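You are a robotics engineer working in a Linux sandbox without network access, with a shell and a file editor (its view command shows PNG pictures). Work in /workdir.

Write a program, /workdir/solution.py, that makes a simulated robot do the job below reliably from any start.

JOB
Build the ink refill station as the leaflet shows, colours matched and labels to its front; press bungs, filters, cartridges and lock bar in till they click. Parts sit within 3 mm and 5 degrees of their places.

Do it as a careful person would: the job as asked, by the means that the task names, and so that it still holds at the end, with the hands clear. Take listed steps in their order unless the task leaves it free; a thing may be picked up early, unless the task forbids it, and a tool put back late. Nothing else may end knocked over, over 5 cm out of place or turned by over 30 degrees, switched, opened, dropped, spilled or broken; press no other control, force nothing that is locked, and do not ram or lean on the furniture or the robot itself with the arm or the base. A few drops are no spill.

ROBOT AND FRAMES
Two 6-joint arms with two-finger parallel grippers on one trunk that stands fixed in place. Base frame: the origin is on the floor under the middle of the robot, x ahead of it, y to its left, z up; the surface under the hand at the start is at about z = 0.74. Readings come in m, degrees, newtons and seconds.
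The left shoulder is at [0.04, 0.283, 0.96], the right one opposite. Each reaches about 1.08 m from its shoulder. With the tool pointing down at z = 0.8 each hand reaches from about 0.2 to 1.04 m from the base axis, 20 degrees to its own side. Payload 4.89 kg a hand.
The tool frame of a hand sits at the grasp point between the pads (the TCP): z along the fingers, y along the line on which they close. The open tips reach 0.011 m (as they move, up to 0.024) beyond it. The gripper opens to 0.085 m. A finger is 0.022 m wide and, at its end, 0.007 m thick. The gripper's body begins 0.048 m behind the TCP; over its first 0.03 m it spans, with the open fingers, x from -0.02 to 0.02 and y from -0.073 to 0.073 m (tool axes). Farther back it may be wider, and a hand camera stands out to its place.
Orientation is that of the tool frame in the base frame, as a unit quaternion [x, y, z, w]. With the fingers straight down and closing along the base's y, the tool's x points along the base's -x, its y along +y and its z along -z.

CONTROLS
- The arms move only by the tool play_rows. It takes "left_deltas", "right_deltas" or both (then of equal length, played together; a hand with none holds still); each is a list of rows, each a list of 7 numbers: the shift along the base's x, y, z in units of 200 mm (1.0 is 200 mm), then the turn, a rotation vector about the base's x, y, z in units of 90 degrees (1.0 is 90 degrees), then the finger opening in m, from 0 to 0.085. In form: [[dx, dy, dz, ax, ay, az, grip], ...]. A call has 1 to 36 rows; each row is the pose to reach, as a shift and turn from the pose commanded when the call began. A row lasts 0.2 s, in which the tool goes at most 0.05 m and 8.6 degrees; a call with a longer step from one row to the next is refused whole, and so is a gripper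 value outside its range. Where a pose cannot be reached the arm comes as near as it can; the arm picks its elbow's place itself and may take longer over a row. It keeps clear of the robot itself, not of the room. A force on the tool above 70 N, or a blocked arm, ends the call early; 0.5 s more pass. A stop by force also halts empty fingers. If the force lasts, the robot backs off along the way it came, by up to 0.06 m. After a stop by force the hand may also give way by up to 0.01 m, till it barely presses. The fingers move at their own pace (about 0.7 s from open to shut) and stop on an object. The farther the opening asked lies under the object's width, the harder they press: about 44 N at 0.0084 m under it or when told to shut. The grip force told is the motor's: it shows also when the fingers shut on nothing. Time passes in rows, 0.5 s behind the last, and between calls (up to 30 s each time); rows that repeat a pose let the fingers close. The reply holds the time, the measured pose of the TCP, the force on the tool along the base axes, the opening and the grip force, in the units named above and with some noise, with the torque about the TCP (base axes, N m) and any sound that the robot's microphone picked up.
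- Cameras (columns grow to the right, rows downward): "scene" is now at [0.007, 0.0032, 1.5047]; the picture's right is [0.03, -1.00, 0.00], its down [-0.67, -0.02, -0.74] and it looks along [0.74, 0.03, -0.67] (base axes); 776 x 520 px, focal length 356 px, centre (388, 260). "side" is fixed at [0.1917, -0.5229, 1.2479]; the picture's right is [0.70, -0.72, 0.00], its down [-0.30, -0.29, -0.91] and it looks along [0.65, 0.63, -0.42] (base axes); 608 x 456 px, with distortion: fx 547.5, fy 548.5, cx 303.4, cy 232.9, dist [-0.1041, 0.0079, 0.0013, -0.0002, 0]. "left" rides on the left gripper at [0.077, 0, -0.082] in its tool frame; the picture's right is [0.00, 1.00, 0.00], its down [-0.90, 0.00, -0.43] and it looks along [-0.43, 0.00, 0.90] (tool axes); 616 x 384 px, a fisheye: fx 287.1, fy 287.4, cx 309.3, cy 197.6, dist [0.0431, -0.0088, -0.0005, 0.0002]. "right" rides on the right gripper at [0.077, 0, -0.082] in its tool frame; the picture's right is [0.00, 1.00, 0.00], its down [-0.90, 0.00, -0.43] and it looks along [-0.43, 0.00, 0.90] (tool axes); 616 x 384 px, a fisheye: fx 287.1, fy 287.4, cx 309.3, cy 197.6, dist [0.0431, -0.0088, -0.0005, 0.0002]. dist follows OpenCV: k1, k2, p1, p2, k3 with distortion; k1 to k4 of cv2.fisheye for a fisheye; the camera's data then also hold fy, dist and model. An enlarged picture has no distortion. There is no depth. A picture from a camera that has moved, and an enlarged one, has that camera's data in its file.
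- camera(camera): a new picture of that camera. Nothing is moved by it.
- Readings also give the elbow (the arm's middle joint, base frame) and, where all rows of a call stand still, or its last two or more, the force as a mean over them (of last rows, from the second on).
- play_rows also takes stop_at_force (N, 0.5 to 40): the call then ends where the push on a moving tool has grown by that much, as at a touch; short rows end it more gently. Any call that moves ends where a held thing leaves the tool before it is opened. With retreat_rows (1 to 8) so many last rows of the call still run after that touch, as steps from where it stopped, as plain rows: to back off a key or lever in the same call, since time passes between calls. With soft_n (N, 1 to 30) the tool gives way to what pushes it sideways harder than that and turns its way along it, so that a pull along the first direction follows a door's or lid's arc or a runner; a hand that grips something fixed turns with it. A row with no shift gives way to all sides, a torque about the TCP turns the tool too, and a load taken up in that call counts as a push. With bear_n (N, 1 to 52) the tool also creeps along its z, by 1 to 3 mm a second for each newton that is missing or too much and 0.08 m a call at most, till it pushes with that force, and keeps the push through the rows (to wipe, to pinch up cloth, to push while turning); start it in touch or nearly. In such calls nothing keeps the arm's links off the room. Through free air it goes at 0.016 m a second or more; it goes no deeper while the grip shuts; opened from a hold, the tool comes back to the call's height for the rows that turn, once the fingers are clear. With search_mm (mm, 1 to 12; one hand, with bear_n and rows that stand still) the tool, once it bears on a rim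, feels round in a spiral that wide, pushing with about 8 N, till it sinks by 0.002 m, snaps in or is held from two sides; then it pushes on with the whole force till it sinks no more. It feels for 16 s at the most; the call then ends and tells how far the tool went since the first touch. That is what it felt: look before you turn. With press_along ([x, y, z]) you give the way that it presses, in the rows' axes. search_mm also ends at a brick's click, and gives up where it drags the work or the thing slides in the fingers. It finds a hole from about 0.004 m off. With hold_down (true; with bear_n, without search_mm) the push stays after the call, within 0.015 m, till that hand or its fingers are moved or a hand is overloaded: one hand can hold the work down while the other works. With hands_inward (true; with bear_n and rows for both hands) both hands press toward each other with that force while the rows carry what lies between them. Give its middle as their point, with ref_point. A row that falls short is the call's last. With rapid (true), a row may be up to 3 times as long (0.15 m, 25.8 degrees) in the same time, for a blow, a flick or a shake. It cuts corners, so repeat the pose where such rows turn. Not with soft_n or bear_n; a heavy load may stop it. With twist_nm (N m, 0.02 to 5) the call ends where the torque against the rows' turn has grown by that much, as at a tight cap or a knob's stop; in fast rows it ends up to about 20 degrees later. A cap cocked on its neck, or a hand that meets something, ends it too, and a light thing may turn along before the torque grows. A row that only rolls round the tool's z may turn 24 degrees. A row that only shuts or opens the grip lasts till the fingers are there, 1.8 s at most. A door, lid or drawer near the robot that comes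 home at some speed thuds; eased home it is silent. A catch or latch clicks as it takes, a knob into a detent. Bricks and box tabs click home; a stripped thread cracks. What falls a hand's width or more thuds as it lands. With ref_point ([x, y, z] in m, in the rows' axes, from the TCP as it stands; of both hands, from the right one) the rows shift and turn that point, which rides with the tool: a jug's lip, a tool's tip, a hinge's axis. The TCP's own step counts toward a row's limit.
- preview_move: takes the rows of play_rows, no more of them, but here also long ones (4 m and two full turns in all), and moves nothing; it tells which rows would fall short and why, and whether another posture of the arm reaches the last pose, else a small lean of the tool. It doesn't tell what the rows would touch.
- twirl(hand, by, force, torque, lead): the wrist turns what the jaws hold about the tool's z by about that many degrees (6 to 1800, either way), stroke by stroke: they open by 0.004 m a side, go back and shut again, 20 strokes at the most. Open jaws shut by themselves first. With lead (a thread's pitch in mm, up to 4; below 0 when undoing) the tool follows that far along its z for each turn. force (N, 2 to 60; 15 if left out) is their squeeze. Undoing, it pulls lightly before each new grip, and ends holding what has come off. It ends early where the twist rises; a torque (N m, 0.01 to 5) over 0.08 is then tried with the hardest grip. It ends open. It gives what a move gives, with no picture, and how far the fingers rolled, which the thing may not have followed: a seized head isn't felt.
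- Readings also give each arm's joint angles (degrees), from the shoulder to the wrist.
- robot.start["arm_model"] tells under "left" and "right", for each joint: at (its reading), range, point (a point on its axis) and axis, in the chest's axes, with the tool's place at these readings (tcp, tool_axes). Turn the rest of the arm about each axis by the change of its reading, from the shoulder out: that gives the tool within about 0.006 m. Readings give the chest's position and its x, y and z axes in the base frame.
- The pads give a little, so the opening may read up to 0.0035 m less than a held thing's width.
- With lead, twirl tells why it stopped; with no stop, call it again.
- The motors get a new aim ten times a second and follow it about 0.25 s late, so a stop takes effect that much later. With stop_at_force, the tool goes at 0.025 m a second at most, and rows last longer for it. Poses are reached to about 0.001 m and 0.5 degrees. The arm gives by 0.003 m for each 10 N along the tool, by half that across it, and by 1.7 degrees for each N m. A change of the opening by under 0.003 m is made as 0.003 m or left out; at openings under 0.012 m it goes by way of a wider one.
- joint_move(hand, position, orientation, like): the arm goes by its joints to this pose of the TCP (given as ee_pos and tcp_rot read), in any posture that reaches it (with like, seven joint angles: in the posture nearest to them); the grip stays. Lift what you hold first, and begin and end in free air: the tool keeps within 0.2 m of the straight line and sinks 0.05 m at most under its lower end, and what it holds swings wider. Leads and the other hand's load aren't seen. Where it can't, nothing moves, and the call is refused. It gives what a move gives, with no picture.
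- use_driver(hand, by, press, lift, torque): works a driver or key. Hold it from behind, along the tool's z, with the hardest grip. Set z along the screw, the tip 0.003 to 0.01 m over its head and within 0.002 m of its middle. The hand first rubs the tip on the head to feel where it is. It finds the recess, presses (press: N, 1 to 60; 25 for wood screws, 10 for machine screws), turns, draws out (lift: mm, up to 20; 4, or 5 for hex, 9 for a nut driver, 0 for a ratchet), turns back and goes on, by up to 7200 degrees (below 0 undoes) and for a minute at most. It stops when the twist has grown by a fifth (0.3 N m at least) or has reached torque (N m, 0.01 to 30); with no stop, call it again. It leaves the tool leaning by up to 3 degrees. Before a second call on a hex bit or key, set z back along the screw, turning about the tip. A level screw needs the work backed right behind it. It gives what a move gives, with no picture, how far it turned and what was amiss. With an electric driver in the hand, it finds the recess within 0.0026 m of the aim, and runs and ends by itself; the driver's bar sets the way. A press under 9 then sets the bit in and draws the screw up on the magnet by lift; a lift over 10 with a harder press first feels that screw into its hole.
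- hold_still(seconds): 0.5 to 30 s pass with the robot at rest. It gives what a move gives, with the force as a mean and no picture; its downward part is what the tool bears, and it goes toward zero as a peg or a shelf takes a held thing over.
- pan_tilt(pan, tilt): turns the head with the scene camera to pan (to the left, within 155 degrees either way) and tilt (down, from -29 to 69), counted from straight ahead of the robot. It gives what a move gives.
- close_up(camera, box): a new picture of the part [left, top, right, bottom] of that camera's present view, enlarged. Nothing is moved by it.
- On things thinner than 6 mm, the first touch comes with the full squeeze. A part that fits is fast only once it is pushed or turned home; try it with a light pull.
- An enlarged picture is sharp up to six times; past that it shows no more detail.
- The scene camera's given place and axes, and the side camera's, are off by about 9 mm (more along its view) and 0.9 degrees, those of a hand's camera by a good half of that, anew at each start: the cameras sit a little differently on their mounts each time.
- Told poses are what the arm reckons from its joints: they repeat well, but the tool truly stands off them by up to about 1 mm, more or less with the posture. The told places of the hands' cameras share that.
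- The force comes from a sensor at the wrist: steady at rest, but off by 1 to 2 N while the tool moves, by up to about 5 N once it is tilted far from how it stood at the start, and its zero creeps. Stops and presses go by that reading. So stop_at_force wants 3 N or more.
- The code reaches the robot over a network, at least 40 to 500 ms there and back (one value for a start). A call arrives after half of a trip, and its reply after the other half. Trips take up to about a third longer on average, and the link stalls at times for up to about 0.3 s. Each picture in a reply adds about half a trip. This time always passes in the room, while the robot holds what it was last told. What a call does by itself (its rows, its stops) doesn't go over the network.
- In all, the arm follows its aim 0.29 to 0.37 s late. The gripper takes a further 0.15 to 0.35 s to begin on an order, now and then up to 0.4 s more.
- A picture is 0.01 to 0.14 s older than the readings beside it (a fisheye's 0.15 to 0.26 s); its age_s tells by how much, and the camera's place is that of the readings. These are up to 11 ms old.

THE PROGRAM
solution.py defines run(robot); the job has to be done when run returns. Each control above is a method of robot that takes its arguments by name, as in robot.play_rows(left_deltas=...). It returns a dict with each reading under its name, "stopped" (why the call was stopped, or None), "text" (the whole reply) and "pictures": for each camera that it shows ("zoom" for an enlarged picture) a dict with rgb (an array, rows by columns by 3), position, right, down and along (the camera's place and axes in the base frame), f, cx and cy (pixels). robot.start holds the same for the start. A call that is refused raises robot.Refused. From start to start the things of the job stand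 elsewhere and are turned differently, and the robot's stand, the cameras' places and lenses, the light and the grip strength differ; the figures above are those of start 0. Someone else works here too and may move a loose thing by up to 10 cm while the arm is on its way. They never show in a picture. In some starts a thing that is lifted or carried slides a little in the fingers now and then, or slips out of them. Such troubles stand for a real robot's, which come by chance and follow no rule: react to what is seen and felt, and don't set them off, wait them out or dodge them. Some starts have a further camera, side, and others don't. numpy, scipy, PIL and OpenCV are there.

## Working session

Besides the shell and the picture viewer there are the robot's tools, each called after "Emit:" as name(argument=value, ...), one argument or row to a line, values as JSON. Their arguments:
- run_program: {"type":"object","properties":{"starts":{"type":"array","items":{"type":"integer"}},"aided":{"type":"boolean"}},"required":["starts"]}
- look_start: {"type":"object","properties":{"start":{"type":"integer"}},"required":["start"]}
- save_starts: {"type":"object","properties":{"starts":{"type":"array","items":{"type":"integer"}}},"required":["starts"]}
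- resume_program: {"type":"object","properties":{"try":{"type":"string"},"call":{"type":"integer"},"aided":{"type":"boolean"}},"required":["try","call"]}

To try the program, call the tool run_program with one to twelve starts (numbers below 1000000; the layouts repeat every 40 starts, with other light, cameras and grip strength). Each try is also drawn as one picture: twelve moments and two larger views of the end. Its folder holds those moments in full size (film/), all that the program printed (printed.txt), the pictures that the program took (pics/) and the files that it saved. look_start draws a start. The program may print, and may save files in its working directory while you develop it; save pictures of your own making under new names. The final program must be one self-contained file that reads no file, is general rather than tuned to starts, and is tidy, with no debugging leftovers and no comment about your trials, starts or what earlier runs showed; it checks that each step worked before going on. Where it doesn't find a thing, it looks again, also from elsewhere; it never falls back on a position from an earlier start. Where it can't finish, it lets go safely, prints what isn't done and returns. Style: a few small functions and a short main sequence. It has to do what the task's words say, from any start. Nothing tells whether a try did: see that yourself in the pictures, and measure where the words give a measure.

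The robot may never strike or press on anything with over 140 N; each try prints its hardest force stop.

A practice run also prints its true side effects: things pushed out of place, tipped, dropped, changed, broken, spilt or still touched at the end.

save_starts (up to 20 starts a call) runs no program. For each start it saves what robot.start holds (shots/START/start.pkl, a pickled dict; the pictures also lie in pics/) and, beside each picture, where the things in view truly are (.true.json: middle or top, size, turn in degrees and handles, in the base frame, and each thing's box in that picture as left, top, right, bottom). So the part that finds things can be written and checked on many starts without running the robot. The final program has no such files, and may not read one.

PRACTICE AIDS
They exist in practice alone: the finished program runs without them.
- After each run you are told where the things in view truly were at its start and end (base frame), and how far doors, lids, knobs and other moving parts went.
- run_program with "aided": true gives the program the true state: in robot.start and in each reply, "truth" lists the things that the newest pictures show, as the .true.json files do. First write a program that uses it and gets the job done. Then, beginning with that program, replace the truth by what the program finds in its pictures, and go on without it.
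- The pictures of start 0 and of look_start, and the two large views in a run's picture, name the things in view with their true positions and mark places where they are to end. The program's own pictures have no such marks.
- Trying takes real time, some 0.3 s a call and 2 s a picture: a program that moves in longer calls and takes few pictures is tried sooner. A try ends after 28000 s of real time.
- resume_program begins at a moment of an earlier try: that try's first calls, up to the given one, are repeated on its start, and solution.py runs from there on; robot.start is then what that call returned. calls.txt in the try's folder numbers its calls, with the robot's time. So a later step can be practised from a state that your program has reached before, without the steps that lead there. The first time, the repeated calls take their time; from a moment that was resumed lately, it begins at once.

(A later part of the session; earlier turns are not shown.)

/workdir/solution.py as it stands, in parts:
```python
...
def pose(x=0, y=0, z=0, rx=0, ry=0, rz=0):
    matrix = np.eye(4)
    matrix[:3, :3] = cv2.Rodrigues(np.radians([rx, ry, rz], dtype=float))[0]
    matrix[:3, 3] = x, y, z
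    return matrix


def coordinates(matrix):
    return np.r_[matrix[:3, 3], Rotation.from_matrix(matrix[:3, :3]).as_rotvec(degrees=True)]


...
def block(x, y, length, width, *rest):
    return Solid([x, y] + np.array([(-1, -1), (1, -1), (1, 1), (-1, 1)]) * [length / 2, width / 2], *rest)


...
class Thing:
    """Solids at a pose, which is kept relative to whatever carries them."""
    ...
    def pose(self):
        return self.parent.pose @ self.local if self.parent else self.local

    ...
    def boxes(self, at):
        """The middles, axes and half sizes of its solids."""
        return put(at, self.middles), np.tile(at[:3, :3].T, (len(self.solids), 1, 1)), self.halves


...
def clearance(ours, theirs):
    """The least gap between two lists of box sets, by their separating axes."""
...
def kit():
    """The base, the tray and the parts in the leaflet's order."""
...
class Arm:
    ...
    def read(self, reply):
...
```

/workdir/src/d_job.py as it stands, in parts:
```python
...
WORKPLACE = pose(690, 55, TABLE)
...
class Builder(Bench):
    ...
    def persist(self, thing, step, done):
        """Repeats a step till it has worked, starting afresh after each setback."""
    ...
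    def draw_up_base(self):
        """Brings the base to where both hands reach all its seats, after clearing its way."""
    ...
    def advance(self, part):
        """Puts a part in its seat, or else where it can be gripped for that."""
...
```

View /workdir/dev/m2.png

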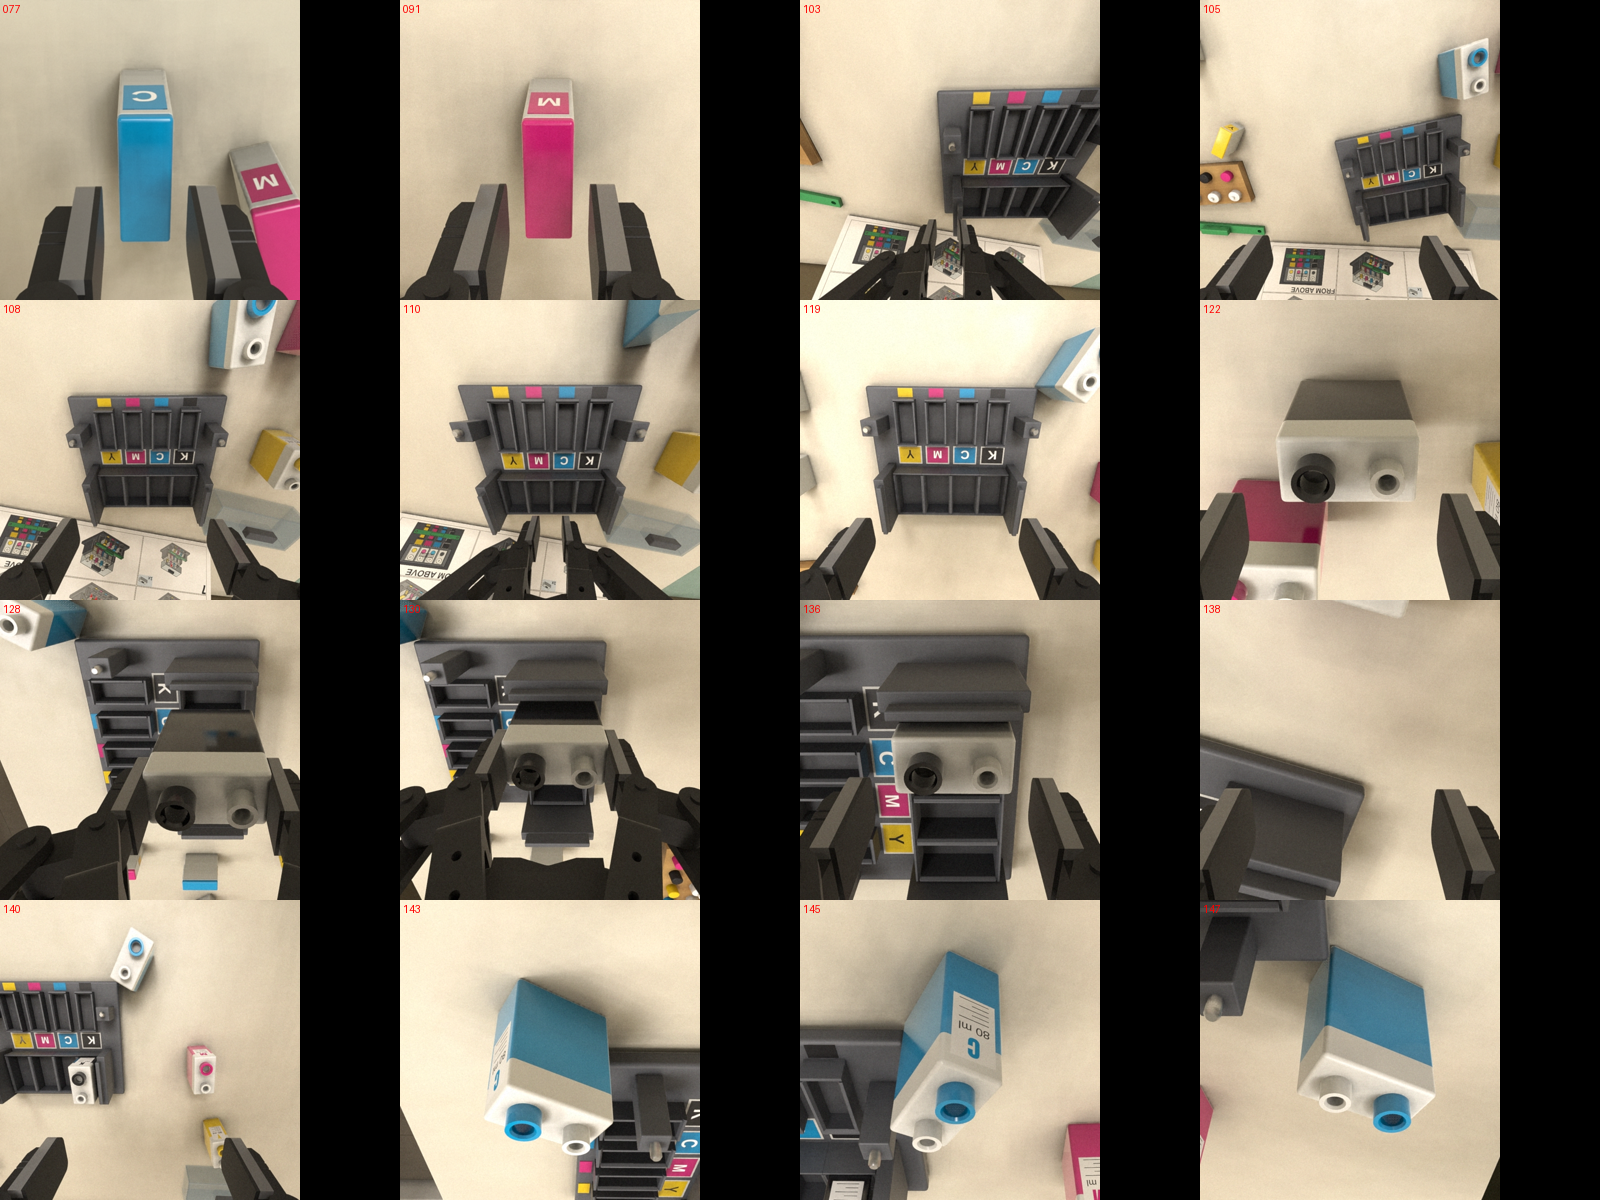

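```bash
cd /workdir && ls src && wc -l src/* && grep -n "^def \|^class \|^    def " solution.py
```

```text
a_shapes.py
b_vision.py
c_arm.py
d_job.py
  309 src/a_shapes.py
  250 src/b_vision.py
  145 src/c_arm.py
  400 src/d_job.py
 1104 total
20:class Failure(Exception):
24:class Setback(Failure):
30:def pose(x=0, y=0, z=0, rx=0, ry=0, rz=0):
37:def coordinates(matrix):
41:def put(matrix, points):
45:def unit(vectors):
49:def grid(*axes):
53:class Solid:
56:    def __init__(self, ring, bottom, top, tone, bevels=0, taper=0):
75:    def depth(self, eye, rays, grow):
82:def block(x, y, length, width, *rest):
86:def rod(x, y, radius, *rest):
91:class Thing:
94:    def __init__(self, solids, name='', parent=None):
104:    def pose(self):
108:    def centre(self):
112:    def corners(self):
116:    def bottom(self):
119:    def set(self, world, parent=None):
122:    def resting(self, turn, x, y, level=TABLE):
127:    def boxes(self, at):
132:def cast(things, eye, rays, grow=0):
147:def clearance(ours, theirs):
183:def base_shape():
196:def tank_shape(ink):
202:def cartridge_shape(ink):
207:def bung_shape(ink):
211:def filter_shape():
216:def bar_shape():
220:def hood_shape():
224:def fingertip(opening):
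229:def hand_shape(opening):
240:class Part(Thing):
243:    def __init__(self, name, solids, holder, seat, entry, grips, clicks=True, symmetry=1):
250:    def goal(self):
254:    def home(self):
259:    def attitudes(self, tilts=np.linspace(0, 180, 9), yaws=range(0, 360, 20)):
264:    def settle(self):
276:    def grasps(self):
288:def kit():
318:class View:
321:    def __init__(self, arm, picture):
335:    def pose(self):
339:    def camera(self):
342:    def project(self, points):
346:    def rays(self, pixels):
349:    def outline(self, thing, scene, band):
376:    def support(self, thing, scene, band=1.3, shifts=np.zeros((1, 3))):
395:    def nearest_edges(self, line, reach):
414:def fit(sights, free, scene, reaches=(5, 3, 1.5, .8, .6)):
423:    def misses(values):
453:def exactness(view, thing, scene):
466:def choose_end(views, plug, scene):
476:def read_label(views, cartridge, scene):
493:def blobs(view, thing, scene):
519:def stances(view, thing, place, turns, levels):
527:def search(views, thing, scene, guesses, spreads=FLAT, apart=6):
533:    def evidence(doubt, *options):
551:def find_pads(view):
568:def raised(at, height):
572:def withdrawn(at, distance):
578:def whole_hand(opening):
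582:class Arm:
585:    def __init__(self, robot, side):
595:    def pose(self):
598:    def read(self, reply):
610:    def play(self, path, **options):
620:    def move(self, *stops, step=35, **options):
632:    def set_grip(self, opening):
636:    def push(self, at, force):
643:    def release(self, onto=None):
649:    def wrist(self, at):
658:    def spare_reach(self, at):
661:    def strain(self, at):
669:    def within_reach(self, at):
674:    def has_room(self, at, width, play, obstacles):
680:    def vantage(self, point, distance, yaw=0, slant=0):
689:    def picture(self, box):
695:    def look(self, points, margin=15):
713:class Bench:
716:    def __init__(self, robot):
720:    def scene(self, without=None):
724:    def obstacles(self, without=None):
727:    def travel(self, arm, target, stay_high=False):
746:    def watch(self, arm, points, distance, margin, yaw=0, slant=0):
752:    def refit(self, view, thing, spreads=FLAT):
763:    def spot(self, view, thing):
778:    def spot_fallen(self, view, part):
785:    def examine(self, view, part, guess):
799:    def accept(self, views, thing, enough):
807:    def survey(self, arm, things):
817:    def require(self, things):
821:    def seek(self, thing):
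840:    def fill_tray(self, plugs):
857:    def calibrate(self, arm):
875:    def take_stock(self):
892:class Builder(Bench):
895:    def plan(self, part, origin, goals):
912:    def free_spot(self, part):
919:    def stages(self, part):
929:    def pick(self, part, plan):
951:    def put_down(self, goal=None):
961:    def drag_clear(self, part):
979:    def set_aside(self, part):
988:    def line_up(self, part, turn):
1001:    def insert(self, part, turn):
1018:    def press(self, part):
1026:    def persist(self, thing, step, done):
1042:    def slide_base(self, base):
1061:    def draw_up_base(self):
1071:    def advance(self, part):
1080:    def install(self, part):
1084:    def stand_clear(self):
1090:def run(robot):
```

```bash
cd /workdir && sed -n 560,1104p solution.py
```

```text
# ---------------------------------------------------------------- moving

DOWN = pose(ry=180)
STIFFNESS = 2.1  # N for each mm that the arm gives.


def raised(at, height):
    return pose(z=height) @ at


def withdrawn(at, distance):
    """A tool pose moved as steeply upward as the plane of the pads allows."""
    return pose(*distance * unit(UP - at[2, 1] * at[:3, 1])) @ at


@functools.cache
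def whole_hand(opening):
    return Thing(sum(hand_shape(opening), [block(77, 0, 40, 40, -102, -62, 'black')]))


class Arm:
    """One arm with its hand and camera."""

    def __init__(self, robot, side):
        self.robot, self.side, self.sign = robot, side, 1 if side == 'left' else -1
        self.shoulder = np.array([60, 420 * self.sign, 960])
        self.parking = pose(480, 430 * self.sign, 1000) @ DOWN
        self.lens, self.offset = SimpleNamespace(local=np.eye(4)), SimpleNamespace(local=np.eye(4))
        self.white, self.held, self.held_width, self.grip = None, None, 0, 85
        self.told, self.bias, self.clicked = np.eye(4), np.zeros(3), False
        self.read(robot.start)

    @property
    def pose(self):
        return self.offset.local @ self.told

    def read(self, reply):
        before = self.told
        turn = Rotation.from_quat(reply[f'{self.side}_tcp_rot']).as_rotvec(degrees=True)
        self.told = pose(*np.multiply(reply[f'{self.side}_ee_pos'], 1000) + self.bias, *turn)
        self.width, self.load = 1000 * reply[f'{self.side}_width'], reply[f'{self.side}_force'][2]
        self.clicked |= 'snap' in str(reply.get('heard'))
        if self.held and self.width < self.held_width - 7:
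            lost, self.held = self.held, None
            lost.set(pose(*.6 * (before - self.told)[:3, 3]) @ lost.pose)
            lost.known = False
            raise Setback('it slipped out of the fingers')

    def play(self, path, **options):
        """Plays one row for each pose of a path."""
        rows = []
        for at in path:
            shift, turn = (at - self.pose)[:3, 3], coordinates(at @ inv(self.pose))[3:]
            rows.append(np.r_[shift / 200, turn / 90, self.grip / 1000].tolist())
        reply = self.robot.play_rows(**{f'{self.side}_deltas': rows}, **options)
        self.read(reply)
        return reply

    def move(self, *stops, step=35, **options):
        """Goes straight from stop to stop; tells whether it got through."""
        path = [self.pose]
        for stop in stops:
            start, end = coordinates(path[-1] @ DOWN), coordinates(stop @ DOWN)
            rows = int(max(norm((end - start)[:3]) / step, norm((end - start)[3:]) / 7.5)) + 1
            path += [pose(*place) @ DOWN for place in np.linspace(start, end, rows + 1)[1:]] + [stop]
        for piece in np.array_split(path[1:], len(path) // 24 + 1):
            if self.play(piece, **options)['stopped'] or norm((piece[-1] - self.pose)[:3, 3]) > 12:
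                return False
        return True

        self.grip = opening
        self.play([self.pose] * 2)

    def push(self, at, force):
        """Pushes down toward a tool pose and eases off again; tells how far above it the tool was stopped."""
        free = self.load
        self.move(raised(at, -force / STIFFNESS), step=2, stop_at_force=force + 5)
        self.move(raised(self.pose, (self.load - free) / STIFFNESS))
        return self.pose[2, 3] - at[2, 3]

    def release(self, onto=None):
        self.held.set(self.held.pose, onto)
        self.held = None
        self.set_grip(self.width + 6)
        self.move(withdrawn(self.pose, 40), step=12)

    def wrist(self, at):
        """The middles of the three wrist joints, for one tool pose or many."""
        last = at[..., :3, 3] - 242 * at[..., :3, 2]
        x, y = last[..., 0] - self.shoulder[0], last[..., 1] - self.shoulder[1]
        heading = np.arctan2(y, x) + self.sign * np.arcsin(134 / np.maximum(np.hypot(x, y), 134))
        axis = np.stack([-np.sin(heading), np.cos(heading), 0 * heading], -1)
        middle = last - 100 * unit(np.cross(at[..., :3, 2], axis))
        return np.array([last, middle, middle + 134 * self.sign * axis])

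    def spare_reach(self, at):
        return 808 - norm(self.wrist(at)[2] - self.shoulder, axis=-1)

    def strain(self, at):
        """How awkward it is to come down to each tool pose; infinite where the arm cannot."""
        lean = np.degrees(np.arccos(np.clip(-at[..., 2, 2], -1, 1)))
        yaw = abs(np.degrees(np.arctan2(at[..., 0, 1] + at[..., 1, 0], at[..., 1, 1] - at[..., 0, 0])))
        spare = self.spare_reach(raised(at, 45))
        strain = lean ** 2 / 60 + yaw ** 2 / 1000 + np.maximum(0, 60 - spare) / 10
        return np.where((lean < 56) & (yaw < 136) & (spare > 0), strain, np.inf)

    def within_reach(self, at):
        while self.spare_reach(at) < 0:
            at = pose(*4 * unit(self.shoulder[:2] - at[:2, 3])) @ at
        return at

    def has_room(self, at, width, play, obstacles):
        """Whether hand and wrist keep clear there, with the fingers open by some play around a width."""
        ours = [whole_hand(width + play).boxes(at @ pose(z=fingertip(width) - fingertip(width + play) + .5)),
                (self.wrist(at), np.tile(np.eye(3), (3, 1, 1)), np.full((3, 3), 65))]
        return clearance(ours, obstacles) > .5

    def vantage(self, point, distance, yaw=0, slant=0):
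        """A tool pose from which the camera sees a point."""
        seen_at = put(MOUNT, distance * np.array([0, -.1, 1]))
        for lean in range(0, 41, 5):
            at = pose(*point, ry=-lean) @ pose(rz=yaw) @ pose(ry=180 - slant) @ pose(*-seen_at)
            if self.spare_reach(at) > 0:
                break
        return self.within_reach(at)

    def picture(self, box):
        view = View(self, self.robot.close_up(camera=self.side, box=box)['pictures']['zoom'])
        self.bias += (view.told - self.told)[:3, 3] / 3
        self.told = view.told
        return view

    def look(self, points, margin=15):
        """An enlarged picture that holds the points."""
        lens = self.robot.start['pictures'][self.side]
        around = (points[:, None] + grid(*[(-margin, margin)] * 2, [0])).reshape(-1, 3)
        seen = unit(put(inv(self.pose @ MOUNT @ self.lens.local), around))
        pixels = unit(seen[:, :2]) * np.arccos(seen[:, 2:]) * lens['f'] + [lens['cx'], lens['cy']]
        size = np.array(lens['rgb'].shape[1::-1])
        middle = np.clip((pixels.min(0) + pixels.max(0)) / 2, 55, size - 55)
        half = np.minimum(np.clip(np.ptp(pixels, axis=0).max() / 2, 55, 220), np.minimum(middle, size - middle))
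        return self.picture([int(value) for value in (*(middle - half), *(middle + half))])


# ---------------------------------------------------------------- finding things

SURE = .5
UPRIGHT = [pose(rz=yaw) for yaw in range(0, 360, 10)]


class Bench:
    """The two arms and all that is known of the things on the table."""

    def __init__(self, robot):
        self.arms, self.kit = (Arm(robot, 'left'), Arm(robot, 'right')), kit()
        self.arm, self.reserved = self.arms[1], []

    def scene(self, without=None):
        things = [self.kit.base, self.kit.tray, *self.kit.parts]
        return [thing for thing in things if thing.known and without not in (thing, thing.parent or thing)]

    def obstacles(self, without=None):
        return [thing.boxes(thing.pose) for thing in self.scene(without)]

    def travel(self, arm, target, stay_high=False):
        """Goes up, across and down to a tool pose, once the other arm is out of the way."""
        for other in self.arms:
            if other is not arm and target is not arm.parking and norm(other.pose - other.parking) > 20:
                self.travel(other, other.parking)
        self.arm, way = arm, np.linspace(arm.pose[:2, 3], target[:2, 3], 20)
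        tops = [thing.corners[:, 2].max() for thing in self.scene(arm)
                if norm(way - thing.centre[:2], axis=1).min() < thing.radius + 130]
        if not all(part.known for part in self.kit.parts):
            tops.append(TABLE + 80)
        body = np.r_[grid((-11, 11), (-55, 55), [24]), [(97, 0, -62)]]
        if arm.held:
            body = np.r_[body, put(arm.held.local, arm.held.box)]
        level = max(tops, default=TABLE) + 18 - min((body @ at[2, :3]).min() for at in (arm.pose, target))
        stops = [arm.within_reach(raised(at, max(0, level - at[2, 3]))) for at in (arm.pose, target)]
        target = stops.pop() if stay_high else target
        if not arm.move(*stops, arm.within_reach(target)):
            raise Setback(f'the {arm.side} arm was stopped on its way')

    def watch(self, arm, points, distance, margin, yaw=0, slant=0):
        """Goes where the camera sees some points, and takes a picture of them."""
        arm.grip = arm.grip if arm.held else 85
        self.travel(arm, arm.vantage(points.mean(0), distance, yaw, slant), stay_high=True)
        return arm.look(points, margin)

    def refit(self, view, thing, spreads=FLAT):
        """Corrects a thing's pose by a picture; tells whether it is still about there."""
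        before, scene, results = thing.local, self.scene(), []
        for reaches in (1.2, .8, .6), (max(5, thing.radius / 12), 5, 3, 1.5, .8, .6):
            fit([(view, thing)], [(thing, spreads)], scene, reaches)
            results.append((view.support(thing, scene)[0][0], thing.local))
            thing.local = before
        share, best = max(results, key=lambda result: result[0])
        thing.local = best if share > SURE else before
        return share > SURE

    def spot(self, view, thing):
        """Searches a picture for a thing that stands on the table, and makes sure of it from close by."""
        scene = self.scene(thing)
        guesses = [x for place in blobs(view, thing, scene) for x in stances(view, thing, place, UPRIGHT, [TABLE])]
        for guess in search([view], thing, scene, guesses):
            thing.set(guess)
            views, yaw = [], np.degrees(np.arctan(guess[1, 0] / (guess[0, 0] + 1e-9)))
            for aside, enough in (0, .85), (-np.copysign(50, yaw), .6):
                views.append(self.watch(view.arm, thing.corners, 170 + thing.radius / 2, 20, yaw + aside, 10))
                guesses = [thing.pose @ turn for turn in UPRIGHT]
                thing.set((search(views, thing, scene, guesses) + [guess])[0])
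                if self.accept(views, thing, enough):
                    return True
        return False

    def spot_fallen(self, view, part):
        """Searches a picture for a part that may lie any way up."""
        scene = self.scene(part)
        guesses = [guess for place in blobs(view, part, scene)
                   for guess in stances(view, part, place, part.attitudes(), {TABLE, round(place[2])})]
        return any(self.examine(view, part, guess) for guess in search([view], part, scene, guesses, apart=3))

    def examine(self, view, part, guess):
        """Looks from three sides for a part that is roughly where a guess puts it in a view."""
        scene, corners = self.scene(part), put(guess, part.box)
        views = [self.watch(view.arm, corners, 190 + part.radius / 2, 25, yaw, 28) for yaw in (-90, 0, 90)]
        levels = np.arange(TABLE, corners[:, 2].min() + part.radius / 2, part.radius / 4.5)[-7:]
        guesses = stances(view, part, put(guess, part.middles[0]), part.attitudes(), levels)
        for found in search(views, part, scene, guesses, LOOSE)[:1]:
            part.set(found)
            if part in self.kit.plugs:
                choose_end(views, part, scene)
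            if self.accept(views, part, .57):
                part.settle()
        return part.known

    def accept(self, views, thing, enough):
        """Takes a thing as found if the pictures bear it out and it is not just a known one seen again."""
        others = self.scene(thing)
        thing.known = ((thing not in self.kit.cartridges or read_label(views, thing, others))
                       and all(norm(other.centre - thing.centre) > 10 for other in others)
                       and np.mean([view.support(thing, self.scene())[0] for view in views]) > enough)
        return thing.known

    def survey(self, arm, things):
        """Looks over the arm's side of the table, from more places while something is missing."""
        middle = np.array([870, 60 + 200 * arm.sign, TABLE])
        for x, y, yaw in (0, 0, 0), (0, 70, -35), (0, -70, 35), (-170, 0, 0), (40, 130, 20), (40, -130, -20):
            self.travel(arm, arm.vantage(middle + [x, y, 0], 400, yaw))
            view = arm.picture([110, 10, 510, 310])
            if all([thing.known or self.spot(view, thing) for thing in things]):
                return True
        return False

    def require(self, things):
        if not any(self.survey(arm, things) for arm in reversed(self.arms)):
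            raise Failure('not found: ' + ', '.join(thing.name for thing in things if not thing.known))

    def seek(self, thing):
        """Finds a thing that has been moved or dropped, looking farther and farther around."""
        thing.known, tray, loose = False, self.kit.tray, thing in self.kit.parts
        (fall,), _ = cast([TABLE_TOP, *self.scene(thing)], thing.centre, -UP[None])
        below = thing.resting(thing.pose, *thing.centre - fall * UP)
        if thing.parent is tray:
            self.seek(tray)
            self.fill_tray([plug for plug in self.kit.plugs if plug.parent is tray])
        for x, y, yaw in ((0, 0, 0), (0, 60, -80), (0, -60, 80), (-200, 0, 0), (120, 0, 0), (0, 220, 0),
                          (0, -220, 0), (-200, 250, 0), (-200, -250, 0)):
            if not thing.known:
                middle = np.clip(below[:3, 3] + [x, y, 0], (560, -450, TABLE), (950, 500, TABLE))
                arm = self.arm if self.arm.held else min(self.arms, key=lambda arm: norm(arm.shoulder - middle))
                view = self.watch(arm, middle[None], 360, 190, yaw)
                if not (self.spot_fallen if loose else self.spot)(view, thing) and loose and x == y == 0:
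                    self.examine(view, thing, below)
        if not thing.known:
            raise Failure(f'the {thing.name} is not to be found')

    def fill_tray(self, plugs):
        """Finds out which plug stands in which hole of the tray."""
        tray = self.kit.tray
        view = self.watch(self.arm, tray.corners, 200, 15)
        self.refit(view, tray)
        holes = [pose(x, y, 9) for x, y in grid((-18, 18), (54, 18, -18, -54))]
        for plug in plugs:
            plug.known = False
        for plug in plugs:
            shares = []
            for hole in holes:
                plug.set(tray.pose @ hole)
                shares.append(view.support(plug, self.scene())[0][0])
            if max(shares) > SURE:
                plug.set(tray.pose @ holes.pop(np.argmax(shares)), tray)
                plug.known = True

    def calibrate(self, arm):
        """Measures the camera's place and the table's height, by the pads and by the base from three sides."""
        base = self.kit.base
        self.travel(arm, pose(620, 60 + 200 * arm.sign, 1000) @ DOWN)
        hand = arm.picture([160, 200, 460, 384])
        for _ in range(3):
            arm.lens.local = arm.offset.local = np.eye(4)
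            find_pads(hand)
            if not (base.known or self.survey(arm, [base])):
                continue
            sights = [(self.watch(arm, base.corners, 230, 5, yaw * arm.sign), base) for yaw in (-70, 70, 0)]
            free = [(arm.lens, (5, 5, 5, 1, 1, 1)), (arm.offset, (0, 0, 2, 0, 0, 0)), (base, FLAT)]
            fit(sights + [(hand, hand.pads)] * 4, free, self.scene(), (8, 5, 3, 1.5, 1, .8, .8))
            base.known = all(view.support(base, self.scene())[0] > SURE for view, _ in sights)
            if base.known:
                return
        raise Failure('the base is not seen clearly')

    def take_stock(self):
        """Finds the whole kit, the large things first, so that they are not taken for small ones."""
        (left, right), large = self.arms, [*self.kit.tanks[::-1], self.kit.hood]
        self.calibrate(left)
        self.survey(left, large)
        self.calibrate(right)
        self.require([self.kit.tray, self.kit.bar, *large])
        self.fill_tray(self.kit.plugs)
        self.require(self.kit.cartridges[::-1])


# ---------------------------------------------------------------- handling things

WORKPLACE = pose(690, 55, TABLE)
PLAY = 7


class Builder(Bench):
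    """Moves the things that the bench knows of."""

    def plan(self, part, origin, goals):
        """The easiest arm, grasp and goal with room for the hand at both ends of a move, or None."""
        grasps, widths, flaws = part.grasps
        ends = origin @ part.turns, np.concatenate([goal @ part.turns for goal in goals])
        around, options = self.obstacles(part) + [TABLE_TOP.boxes(np.eye(4))], []
        for arm in self.arms:
            strains = [np.array([arm.strain(at @ grasps) for at in poses]).T for poses in ends]
            costs = flaws + strains[0].min(1) + strains[1].min(1)
            options += [(costs[k], arm, k, strains) for k in np.flatnonzero(costs < np.inf)]
        for _, arm, k, strains in sorted(options, key=lambda option: option[0]):
            starts, stops = ([poses[n] for n in np.argsort(strain[k])[:6] if strain[k, n] < np.inf]
                             for poses, strain in zip(ends, strains))
            starts = (at for at in starts if arm.has_room(at @ grasps[k], widths[k], PLAY, around + [part.boxes(at)]))
            stops = (at for at in stops if arm.has_room(at @ grasps[k], widths[k], 4, around))
            for start, stop in zip(starts, stops):
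                return SimpleNamespace(arm=arm, grasp=grasps[k], width=widths[k], start=start, goal=stop)

    def free_spot(self, part):
        """The nearest point of the table with room all round for a part."""
        size = 2 * part.radius + 50 if part.pose[2, 2] > .9 else 180
        room, taken = Thing([block(0, 0, size, size, 0, 50, 'table')]), self.reserved + self.obstacles(part)
        return min(grid(range(600, 790, 20), range(-280, 450, 20)), key=lambda xy: (
            max(0, -clearance([room.boxes(pose(*xy, TABLE))], taken)), norm(xy - part.centre[:2])))

    def stages(self, part):
        """Lists of poses at a free spot, those first from which a part's seat is the fewest moves away."""
        spot = self.free_spot(part)
        upright, lying, inverted = ([part.resting(turn, *spot) for turn in part.attitudes([tilt], range(0, 360, 30))]
                                    for tilt in (0, 90, 180))
        yield from (upright[:1], upright)
        lying = [at for at in lying if put(at, part.middle)[2] < TABLE + 40]
        handy = [at for at in lying if self.plan(part, at, [part.goal, *upright])]
        yield from (handy, [raised(at, 7) for at in handy], lying, inverted)

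    def pick(self, part, plan):
        """Checks from above that a part is still there, grips it and lifts it."""
        arm, planned = plan.arm, plan.start @ plan.grasp
        part.set(plan.start, part.parent)
        arm.grip = plan.width + PLAY
        self.travel(arm, withdrawn(planned, max(30, part.corners[:, 2].max() + 36 - planned[2, 3])))
        part.known = self.refit(arm.look(part.corners, 20), part)
        at = part.pose @ plan.grasp
        if not part.known or norm(coordinates(inv(planned) @ at)) > 6:
            raise Setback('it is no longer where it was')
        if arm.move(withdrawn(at, norm((arm.pose - at)[:3, 3]) - 5), at, step=5, stop_at_force=10):
            arm.set_grip(0)
        if not -4 < arm.width - plan.width < 3:
            part.known = False
            arm.set_grip(plan.width + PLAY)
            arm.move(withdrawn(arm.pose, 40), step=12)
            raise Setback('the fingers did not get hold of it')
        x, _, z = (inv(arm.pose) @ at)[:3, 3]
        part.set(arm.pose @ pose(x, 0, z) @ inv(plan.grasp), arm)
        arm.held, arm.held_width = part, arm.width
        arm.move(raised(arm.pose, 20), step=7)

    def put_down(self, goal=None):
        """Sets the held part on the table, as it hangs unless a pose is given."""
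        arm, part = self.arm, self.arm.held
        goal = part.resting(part.pose, *self.free_spot(part)) if goal is None else goal
        self.travel(arm, raised(goal @ inv(part.local), 12))
        arm.push(goal @ inv(part.local), 2)
        arm.release()
        part.known = goal[2, 2] > .99 and part not in self.kit.plugs
        part.set(goal)

    def drag_clear(self, part):
        """Draws a part that cannot be gripped away from its neighbours, with the shut fingers on top of it."""
        others, points = self.obstacles(part), put(part.pose, part.edges[:, :3])
        top = points[points[:, 2] > points[:, 2].max() - 1].mean(0)
        way = max((turn[:3, 0] for turn in UPRIGHT), key=lambda way: sum(
            clearance([part.boxes(pose(*k * way) @ part.pose)], others) for k in (8, 16, 24)) - way[0])
        touches = [pose(*top + aside * way, rx, ry) @ pose(rz=yaw) @ DOWN @ pose(z=-fingertip(0))
                   for aside, rx, ry, yaw in grid((0, 4), (0, 20, -20), (0, 20, -20, -45), range(0, 360, 15))]
        part.known = False
        for arm, at in sorted(itertools.product(self.arms, touches), key=lambda pair: pair[0].strain(pair[1])):
            if arm.strain(at) < np.inf and all(arm.has_room(pose(*k * way) @ at, 0, 0, others) for k in (0, 25)):
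                arm.grip = 0
                self.travel(arm, raised(at, 15))
                arm.move(raised(at, -2), raised(pose(*25 * way) @ at, -2), step=2, stop_at_force=12)
                arm.move(raised(arm.pose, 40), step=10)
                return
        raise Setback('there is no room for the fingers')

    def set_aside(self, part):
        """Moves a part to a free spot, as nearly upright as one move can bring it."""
        plan = next(filter(None, (self.plan(part, part.pose, goals) for goals in self.stages(part))), None)
        if plan:
            self.pick(part, plan)
            self.put_down(plan.goal)
        else:
            self.drag_clear(part)

    def line_up(self, part, turn):
        """Brings the held part just over its seat, by sight; tells the tool pose that seats it."""
        arm, base, hold = self.arm, self.kit.base, turn @ inv(part.local)
        self.travel(arm, part.goal @ hold, stay_high=True)
        if not self.refit(arm.look(np.r_[part.corners, base.corners], 5), base):
            self.seek(base)
            self.travel(arm, part.goal @ hold, stay_high=True)
        over = raised(part.goal @ hold, part.entry + 7)
        if not arm.move(raised(over, .9 * (arm.pose - over)[2, 3]), over, step=5, stop_at_force=6):
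            raise Setback('it met something over its seat')
        self.refit(arm.look(np.r_[part.corners, put(part.goal, part.box)], 25), part.holder, (1, 1, 0, 0, 0, 1))
        return part.goal @ hold

    def insert(self, part, turn):
        """Pushes the held part home, feeling round for its seat if need be, and checks by ear or by sight."""
        arm, at, force = self.arm, self.line_up(part, turn), 29 if part.clicks else 5
        arm.clicked, rim = False, part.entry - 2
        short = arm.push(at, force)
        if short > rim and not arm.clicked:
            arm.play([arm.pose] * 2, bear_n=9, search_mm=4, press_along=[0, 0, -1])
            short = arm.push(raised(arm.pose, (at - arm.pose)[2, 3]), force)
        if not (arm.clicked or -3 < short < rim):
            raise Setback('it did not go into its seat')
        arm.release()
        part.set(part.goal, part.holder)
        if part.clicks and not arm.clicked:
            self.press(part)
        part.clicked = arm.clicked
        part.known = (part.clicks or self.refit(arm.look(part.corners, 25), part)) and part.home

    def press(self, part):
        """Presses on top of a part with the shut fingers."""
        arm, at = self.arm, pose(*part.centre[:2], part.corners[:, 2].max() + fingertip(0)) @ DOWN
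        arm.set_grip(0)
        self.travel(arm, raised(at, 12))
        arm.push(at, 34)
        arm.move(raised(at, 40), step=12)

    def persist(self, thing, step, done):
        """Repeats a step till it has worked, starting afresh after each setback."""
        for _ in range(24):
            try:
                if self.arm.held:
                    self.put_down()
                elif not thing.known:
                    self.seek(thing)
                elif done():
                    return
                else:
                    step(thing)
            except Setback as setback:
                print(f'{thing.name}: {setback}; trying again')
        raise Failure(f'the {thing.name} could not be brought to its place')

    def slide_base(self, base):
        """Grips the base by its middle divider and slides it to the workplace."""
        arm = self.arms[0]
        divider = min((pose(33, 0, 24, ry=-lean) @ DOWN @ pose(z=-fingertip(5)) for lean in range(0, 36, 5)),
                      key=lambda grasp: arm.strain(base.pose @ grasp))
        arm.grip = 22
        self.travel(arm, raised(base.pose @ divider, 70))
        base.known = self.refit(arm.look(base.corners), base)
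        at = base.pose @ divider
        if not (base.known and arm.move(raised(at, 25)) and arm.move(at, step=5, stop_at_force=10)):
            raise Setback('it is no longer where it was')
        arm.set_grip(0)
        arm.move(WORKPLACE @ divider, step=12)
        x, y, _, _, _, yaw = coordinates(arm.pose @ inv(divider))
        base.set(pose(x, y, TABLE, rz=yaw))
        arm.set_grip(20)
        arm.move(raised(arm.pose, 90), step=15)
        base.known = self.refit(self.watch(arm, base.corners, 230, 15), base)

    def draw_up_base(self):
        """Brings the base to where both hands reach all its seats, after clearing its way."""
        base, room = self.kit.base, Thing([block(0, 0, 200, 230, 0, 50, 'table')])
        way = np.linspace(coordinates(base.pose), coordinates(WORKPLACE), 6)
        self.reserved = [room.boxes(pose(*place)) for place in way[1:]]
        for part in self.kit.tanks + self.kit.cartridges:
            self.persist(part, self.set_aside, lambda: clearance([part.boxes(part.pose)], self.reserved) > 0)
        self.persist(base, self.slide_base, lambda: norm(coordinates(inv(WORKPLACE) @ base.pose)) < 20)
        self.reserved = []

    def advance(self, part):
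        """Puts a part in its seat, or else where it can be gripped for that."""
        plan = self.plan(part, part.pose, [part.goal])
        if plan:
            self.pick(part, plan)
            self.insert(part, inv(part.goal) @ plan.goal)
        else:
            self.set_aside(part)

    def install(self, part):
        self.persist(part, self.advance, lambda: part.home)
        part.set(part.pose, part.holder)

    def stand_clear(self):
        if self.arm.held:
            self.put_down()
        self.travel(self.arm, self.arm.parking)


def run(robot):
    builder = Builder(robot)
    parts = builder.kit.parts
    try:
        builder.take_stock()
        builder.draw_up_base()
        for part in parts:
            builder.install(part)
        print('The station is built.')
    except (Failure, robot.Refused) as reason:
        print(f'Stopped: {reason}. Not in place:', ', '.join(part.name for part in parts if not part.home))
    try:
        builder.stand_clear()
    except (Failure, robot.Refused) as reason:
        print(f'The hand may not be clear: {reason}.')
```

```bash
cd /workdir && python3 - <<'E'
p='src/d_job.py'
s=open(p).read()
old1='''    def slide_base(self, base):
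        """Grips the base by its middle divider and slides it to the workplace."""
        arm = self.arms[0]
'''
new1='''    def clear_way(self, base):
        """Sets aside the parts that stand between the base and the workplace."""
        room = Thing([block(0, 0, 200, 230, 0, 50, 'table')])
        way = np.linspace(coordinates(base.pose), coordinates(WORKPLACE), 6)
        self.reserved = [room.boxes(pose(*place)) for place in way[1:]]
        for part in self.kit.tanks + self.kit.cartridges:
            self.persist(part, self.set_aside, lambda: clearance([part.boxes(part.pose)], self.reserved) > 0)
        self.reserved = []

    def slide_base(self, base):
        """Clears the way, grips the base by its middle divider and slides it to the workplace."""
        self.clear_way(base)
        arm = self.arms[0]
'''
old2=s[s.index("    def draw_up_base(self):"):s.index("    def advance(self, part):")]
new2='''    def draw_up_base(self):
        """Brings the base to where both hands reach all its seats."""
        base = self.kit.base
        self.persist(base, self.slide_base, lambda: norm(coordinates(inv(WORKPLACE) @ base.pose)) < 20)

'''
assert s.count(old1)==1
s=s.replace(old1,new1).replace(old2,new2)
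open(p,'w').write(s)
E
cat src/[a-z]_*.py > solution.py && python3 -c "import ast;ast.parse(open('solution.py').read())" && diff dev/final_016.py solution.py; md5sum solution.py; ls dev
```

```text
1041a1042,1050
>     def clear_way(self, base):
>         """Sets aside the parts that stand between the base and the workplace."""
>         room = Thing([block(0, 0, 200, 230, 0, 50, 'table')])
>         way = np.linspace(coordinates(base.pose), coordinates(WORKPLACE), 6)
>         self.reserved = [room.boxes(pose(*place)) for place in way[1:]]
>         for part in self.kit.tanks + self.kit.cartridges:
>             self.persist(part, self.set_aside, lambda: clearance([part.boxes(part.pose)], self.reserved) > 0)
>         self.reserved = []
> 
1043c1052,1053
<         """Grips the base by its middle divider and slides it to the workplace."""
---
>         """Clears the way, grips the base by its middle divider and slides it to the workplace."""
>         self.clear_way(base)
1062,1067c1072,1073
<         """Brings the base to where both hands reach all its seats, after clearing its way."""
<         base, room = self.kit.base, Thing([block(0, 0, 200, 230, 0, 50, 'table')])
<         way = np.linspace(coordinates(base.pose), coordinates(WORKPLACE), 6)
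<         self.reserved = [room.boxes(pose(*place)) for place in way[1:]]
<         for part in self.kit.tanks + self.kit.cartridges:
<             self.persist(part, self.set_aside, lambda: clearance([part.boxes(part.pose)], self.reserved) > 0)
---
>         """Brings the base to where both hands reach all its seats."""
>         base = self.kit.base
1069d1074
<         self.reserved = []
3168e16a2dcae1ddb7da700d3015ffd0  solution.py
X.json
all0.png
all1.png
ba0.py
basic.py
build.sh
col.py
ed.py
ends.py
eng.py
exp1.py
exp2.py
exp3.py
exp4.py
faces.pkl
final_016.py
found.pkl
fronts.py
hooks.py
m.png
m159.png
m2.png
m_yellow.png
model.py
mont.py
off.py
pf.py
t1.py
t10.py
t11.py
t12.py
t2.py
t3.py
t4.py
t5.py
t6.py
t7.py
t8.py
t9.py
truth.py
```

Emit:
run_program(
  starts=[590029,64022,800018],
)

```text
start 590029: the program ran to its end; ended at 1482 s after 415 calls; force stops 0; side effects: none; picture: runs/019_start590029/film.png
truly, at the start (base frame, m): refill station base middle [0.916, 0.06, 0.779], turned -79.0 degrees; black ink tank middle [0.763, 0.331, 0.779], turned -84.0 degrees; cyan ink tank middle [0.755, 0.195, 0.779], turned -72.0 degrees; magenta ink tank middle [0.73, 0.267, 0.779], turned -86.0 degrees; yellow ink tank middle [0.859, 0.307, 0.779], turned -80.0 degrees; clear dust hood middle [0.978, 0.34, 0.772], turned -93.0 degrees; black rubber bung middle [0.903, -0.175, 0.758], turned -85.0 degrees; white air filter middle [0.936, -0.137, 0.76], turned -85.0 degrees; black refill cartridge middle [0.717, -0.238, 0.761], turned -54.0 degrees; cyan rubber bung middle [0.909, -0.247, 0.758], turned -85.0 degrees; white air filter middle [0.939, -0.173, 0.76], turned -85.0 degrees; cyan refill cartridge middle [0.716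, -0.056, 0.761], turned -80.0 degrees; magenta rubber bung middle [0.9, -0.14, 0.758], turned -85.0 degrees; white air filter middle [0.942, -0.208, 0.76], turned -85.0 degrees; magenta refill cartridge middle [0.739, -0.006, 0.761], turned -66.0 degrees; yellow rubber bung middle [0.906, -0.211, 0.758], turned -85.0 degrees
truly, at the end (base frame, m): refill station base middle [0.698, 0.055, 0.779], turned -89.0 degrees; black ink tank middle [0.738, 0.107, 0.793], turned -90.0 degrees; cyan ink tank middle [0.738, 0.073, 0.793], turned -89.0 degrees; magenta ink tank middle [0.739, 0.039, 0.793], turned -89.0 degrees; yellow ink tank middle [0.739, 0.005, 0.793], turned -90.0 degrees; clear dust hood middle [0.978, 0.34, 0.772], turned -93.0 degrees; black rubber bung middle [0.726, 0.106, 0.834], turned -99.0 degrees; white air filter middle [0.753, 0.005, 0.837], turned -85.0 degrees; black refill cartridge middle [0.654, 0.106, 0.775], turned -89.0 degrees; cyan rubber bung middle [0.726, 0.073, 0.834], turned -90.0 degrees; white air filter middle [0.752, 0.107, 0.837], turned -71.0 degrees; cyan refill cartridge middle [0.654, 0.072, 0.775], turned -90.0 degrees; magenta rubber bung middle [0.727, 0.039, 0.834], turned -90.0 degrees; white air filter middle [0.752, 0.073, 0.837], turned -90.0 degrees; magenta refill cartridge middle [0.657, 0.037, 0.782], turned -90.0 degrees; yellow rubber bung middle [0.727, 0.004, 0.834], turned -91.0 degrees
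black bung: it slipped out of the fingers; trying again
Stopped: the magenta cartridge is not to be found. Not in place: magenta cartridge, yellow cartridge, lock bar, hood

start 64022: the program ran to its end; ended at 762 s after 335 calls; force stops 0; side effects: none; picture: runs/019_start64022/film.png
truly, at the start (base frame, m): refill station base middle [0.909, 0.048, 0.779], turned -84.0 degrees; black ink tank middle [0.764, 0.277, 0.779], turned -103.0 degrees; cyan ink tank middle [0.741, 0.1, 0.779], turned -54.0 degrees; magenta ink tank middle [0.765, 0.4, 0.779], turned -116.0 degrees; yellow ink tank middle [0.87, 0.208, 0.779], turned -51.0 degrees; clear dust hood middle [0.959, 0.29, 0.772], turned -85.0 degrees; black rubber bung middle [0.899, -0.193, 0.758], turned -93.0 degrees; white air filter middle [0.937, -0.158, 0.76], turned -93.0 degrees; black refill cartridge middle [0.757, -0.119, 0.761], turned -51.0 degrees; cyan rubber bung middle [0.896, -0.265, 0.758], turned -93.0 degrees; white air filter middle [0.935, -0.194, 0.76], turned -93.0 degrees; cyan refill cartridge middle [0.738, -0.047, 0.761], turned -88.0 degrees; magenta rubber bung middle [0.901, -0.157, 0.758], turned -93.0 degrees; white air filter middle [0.934, -0.23, 0.76], turned -93.0 degrees; magenta refill cartridge middle [0.938, -0.088, 0.761], turned -109.0 degrees; yellow rubber bung middle [0.898, -0.229, 0.758], turned -93.0 degrees
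truly, at the end (base frame, m): refill station base middle [0.699, 0.055, 0.779], turned -90.0 degrees; black ink tank middle [0.739, 0.106, 0.793], turned -90.0 degrees; cyan ink tank middle [0.739, 0.072, 0.793], turned -90.0 degrees; magenta ink tank middle [0.739, 0.038, 0.793], turned -90.0 degrees; yellow ink tank middle [0.739, 0.004, 0.793], turned -90.0 degrees; clear dust hood middle [0.739, 0.055, 0.84], turned -90.0 degrees; black rubber bung middle [0.727, 0.106, 0.834], turned -89.0 degrees; white air filter middle [0.753, 0.004, 0.837], turned -89.0 degrees; black refill cartridge middle [0.655, 0.107, 0.775], turned -90.0 degrees; cyan rubber bung middle [0.727, 0.072, 0.834], turned -89.0 degrees; white air filter middle [0.753, 0.038, 0.837], turned -89.0 degrees; cyan refill cartridge middle [0.655, 0.073, 0.775], turned -91.0 degrees; magenta rubber bung middle [0.727, 0.038, 0.834], turned -90.0 degrees; white air filter middle [0.753, 0.106, 0.837], turned -74.0 degrees; magenta refill cartridge middle [0.655, 0.039, 0.775], turned -90.0 degrees; yellow rubber bung middle [0.727, 0.004, 0.834], turned -89.0 degrees
The station is built.

start 800018: the program ran to its end; ended at 782 s after 337 calls; force stops 0; side effects: none; picture: runs/019_start800018/film.png
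truly, at the start (base frame, m): refill station base middle [0.933, 0.059, 0.779], turned -68.0 degrees; black ink tank middle [0.747, 0.203, 0.779], turned -127.0 degrees; cyan ink tank middle [0.855, 0.214, 0.779], turned -84.0 degrees; magenta ink tank middle [0.776, 0.367, 0.779], turned -76.0 degrees; yellow ink tank middle [0.793, 0.305, 0.779], turned -74.0 degrees; clear dust hood middle [0.881, 0.334, 0.772], turned -86.0 degrees; black rubber bung middle [0.889, -0.181, 0.758], turned -80.0 degrees; white air filter middle [0.918, -0.14, 0.76], turned -80.0 degrees; black refill cartridge middle [0.737, -0.196, 0.761], turned -70.0 degrees; cyan rubber bung middle [0.901, -0.252, 0.758], turned -80.0 degrees; white air filter middle [0.924, -0.175, 0.76], turned -80.0 degrees; cyan refill cartridge middle [0.719, -0.079, 0.761], turned -119.0 degrees; magenta rubber bung middle [0.883, -0.146, 0.758], turned -80.0 degrees; white air filter middle [0.93, -0.211, 0.76], turned -80.0 degrees; magenta refill cartridge middle [0.761, -0.022, 0.761], turned -107.0 degrees; yellow rubber bung middle [0.895, -0.217, 0.758], turned -80.0 degrees
truly, at the end (base frame, m): refill station base middle [0.699, 0.057, 0.779], turned -89.0 degrees; black ink tank middle [0.739, 0.108, 0.793], turned -89.0 degrees; cyan ink tank middle [0.739, 0.074, 0.793], turned -89.0 degrees; magenta ink tank middle [0.739, 0.04, 0.793], turned -89.0 degrees; yellow ink tank middle [0.74, 0.006, 0.793], turned -89.0 degrees; clear dust hood middle [0.738, 0.057, 0.84], turned -89.0 degrees; black rubber bung middle [0.727, 0.108, 0.834], turned -76.0 degrees; white air filter middle [0.754, 0.006, 0.837], turned -87.0 degrees; black refill cartridge middle [0.654, 0.107, 0.775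], turned -89.0 degrees; cyan rubber bung middle [0.727, 0.074, 0.834], turned -72.0 degrees; white air filter middle [0.753, 0.074, 0.837], turned -87.0 degrees; cyan refill cartridge middle [0.655, 0.073, 0.775], turned -89.0 degrees; magenta rubber bung middle [0.727, 0.04, 0.834], turned -75.0 degrees; white air filter middle [0.753, 0.108, 0.837], turned -72.0 degrees; magenta refill cartridge middle [0.655, 0.039, 0.775], turned -89.0 degrees; yellow rubber bung middle [0.728, 0.006, 0.835], turned -76.0 degrees
The station is built.
```

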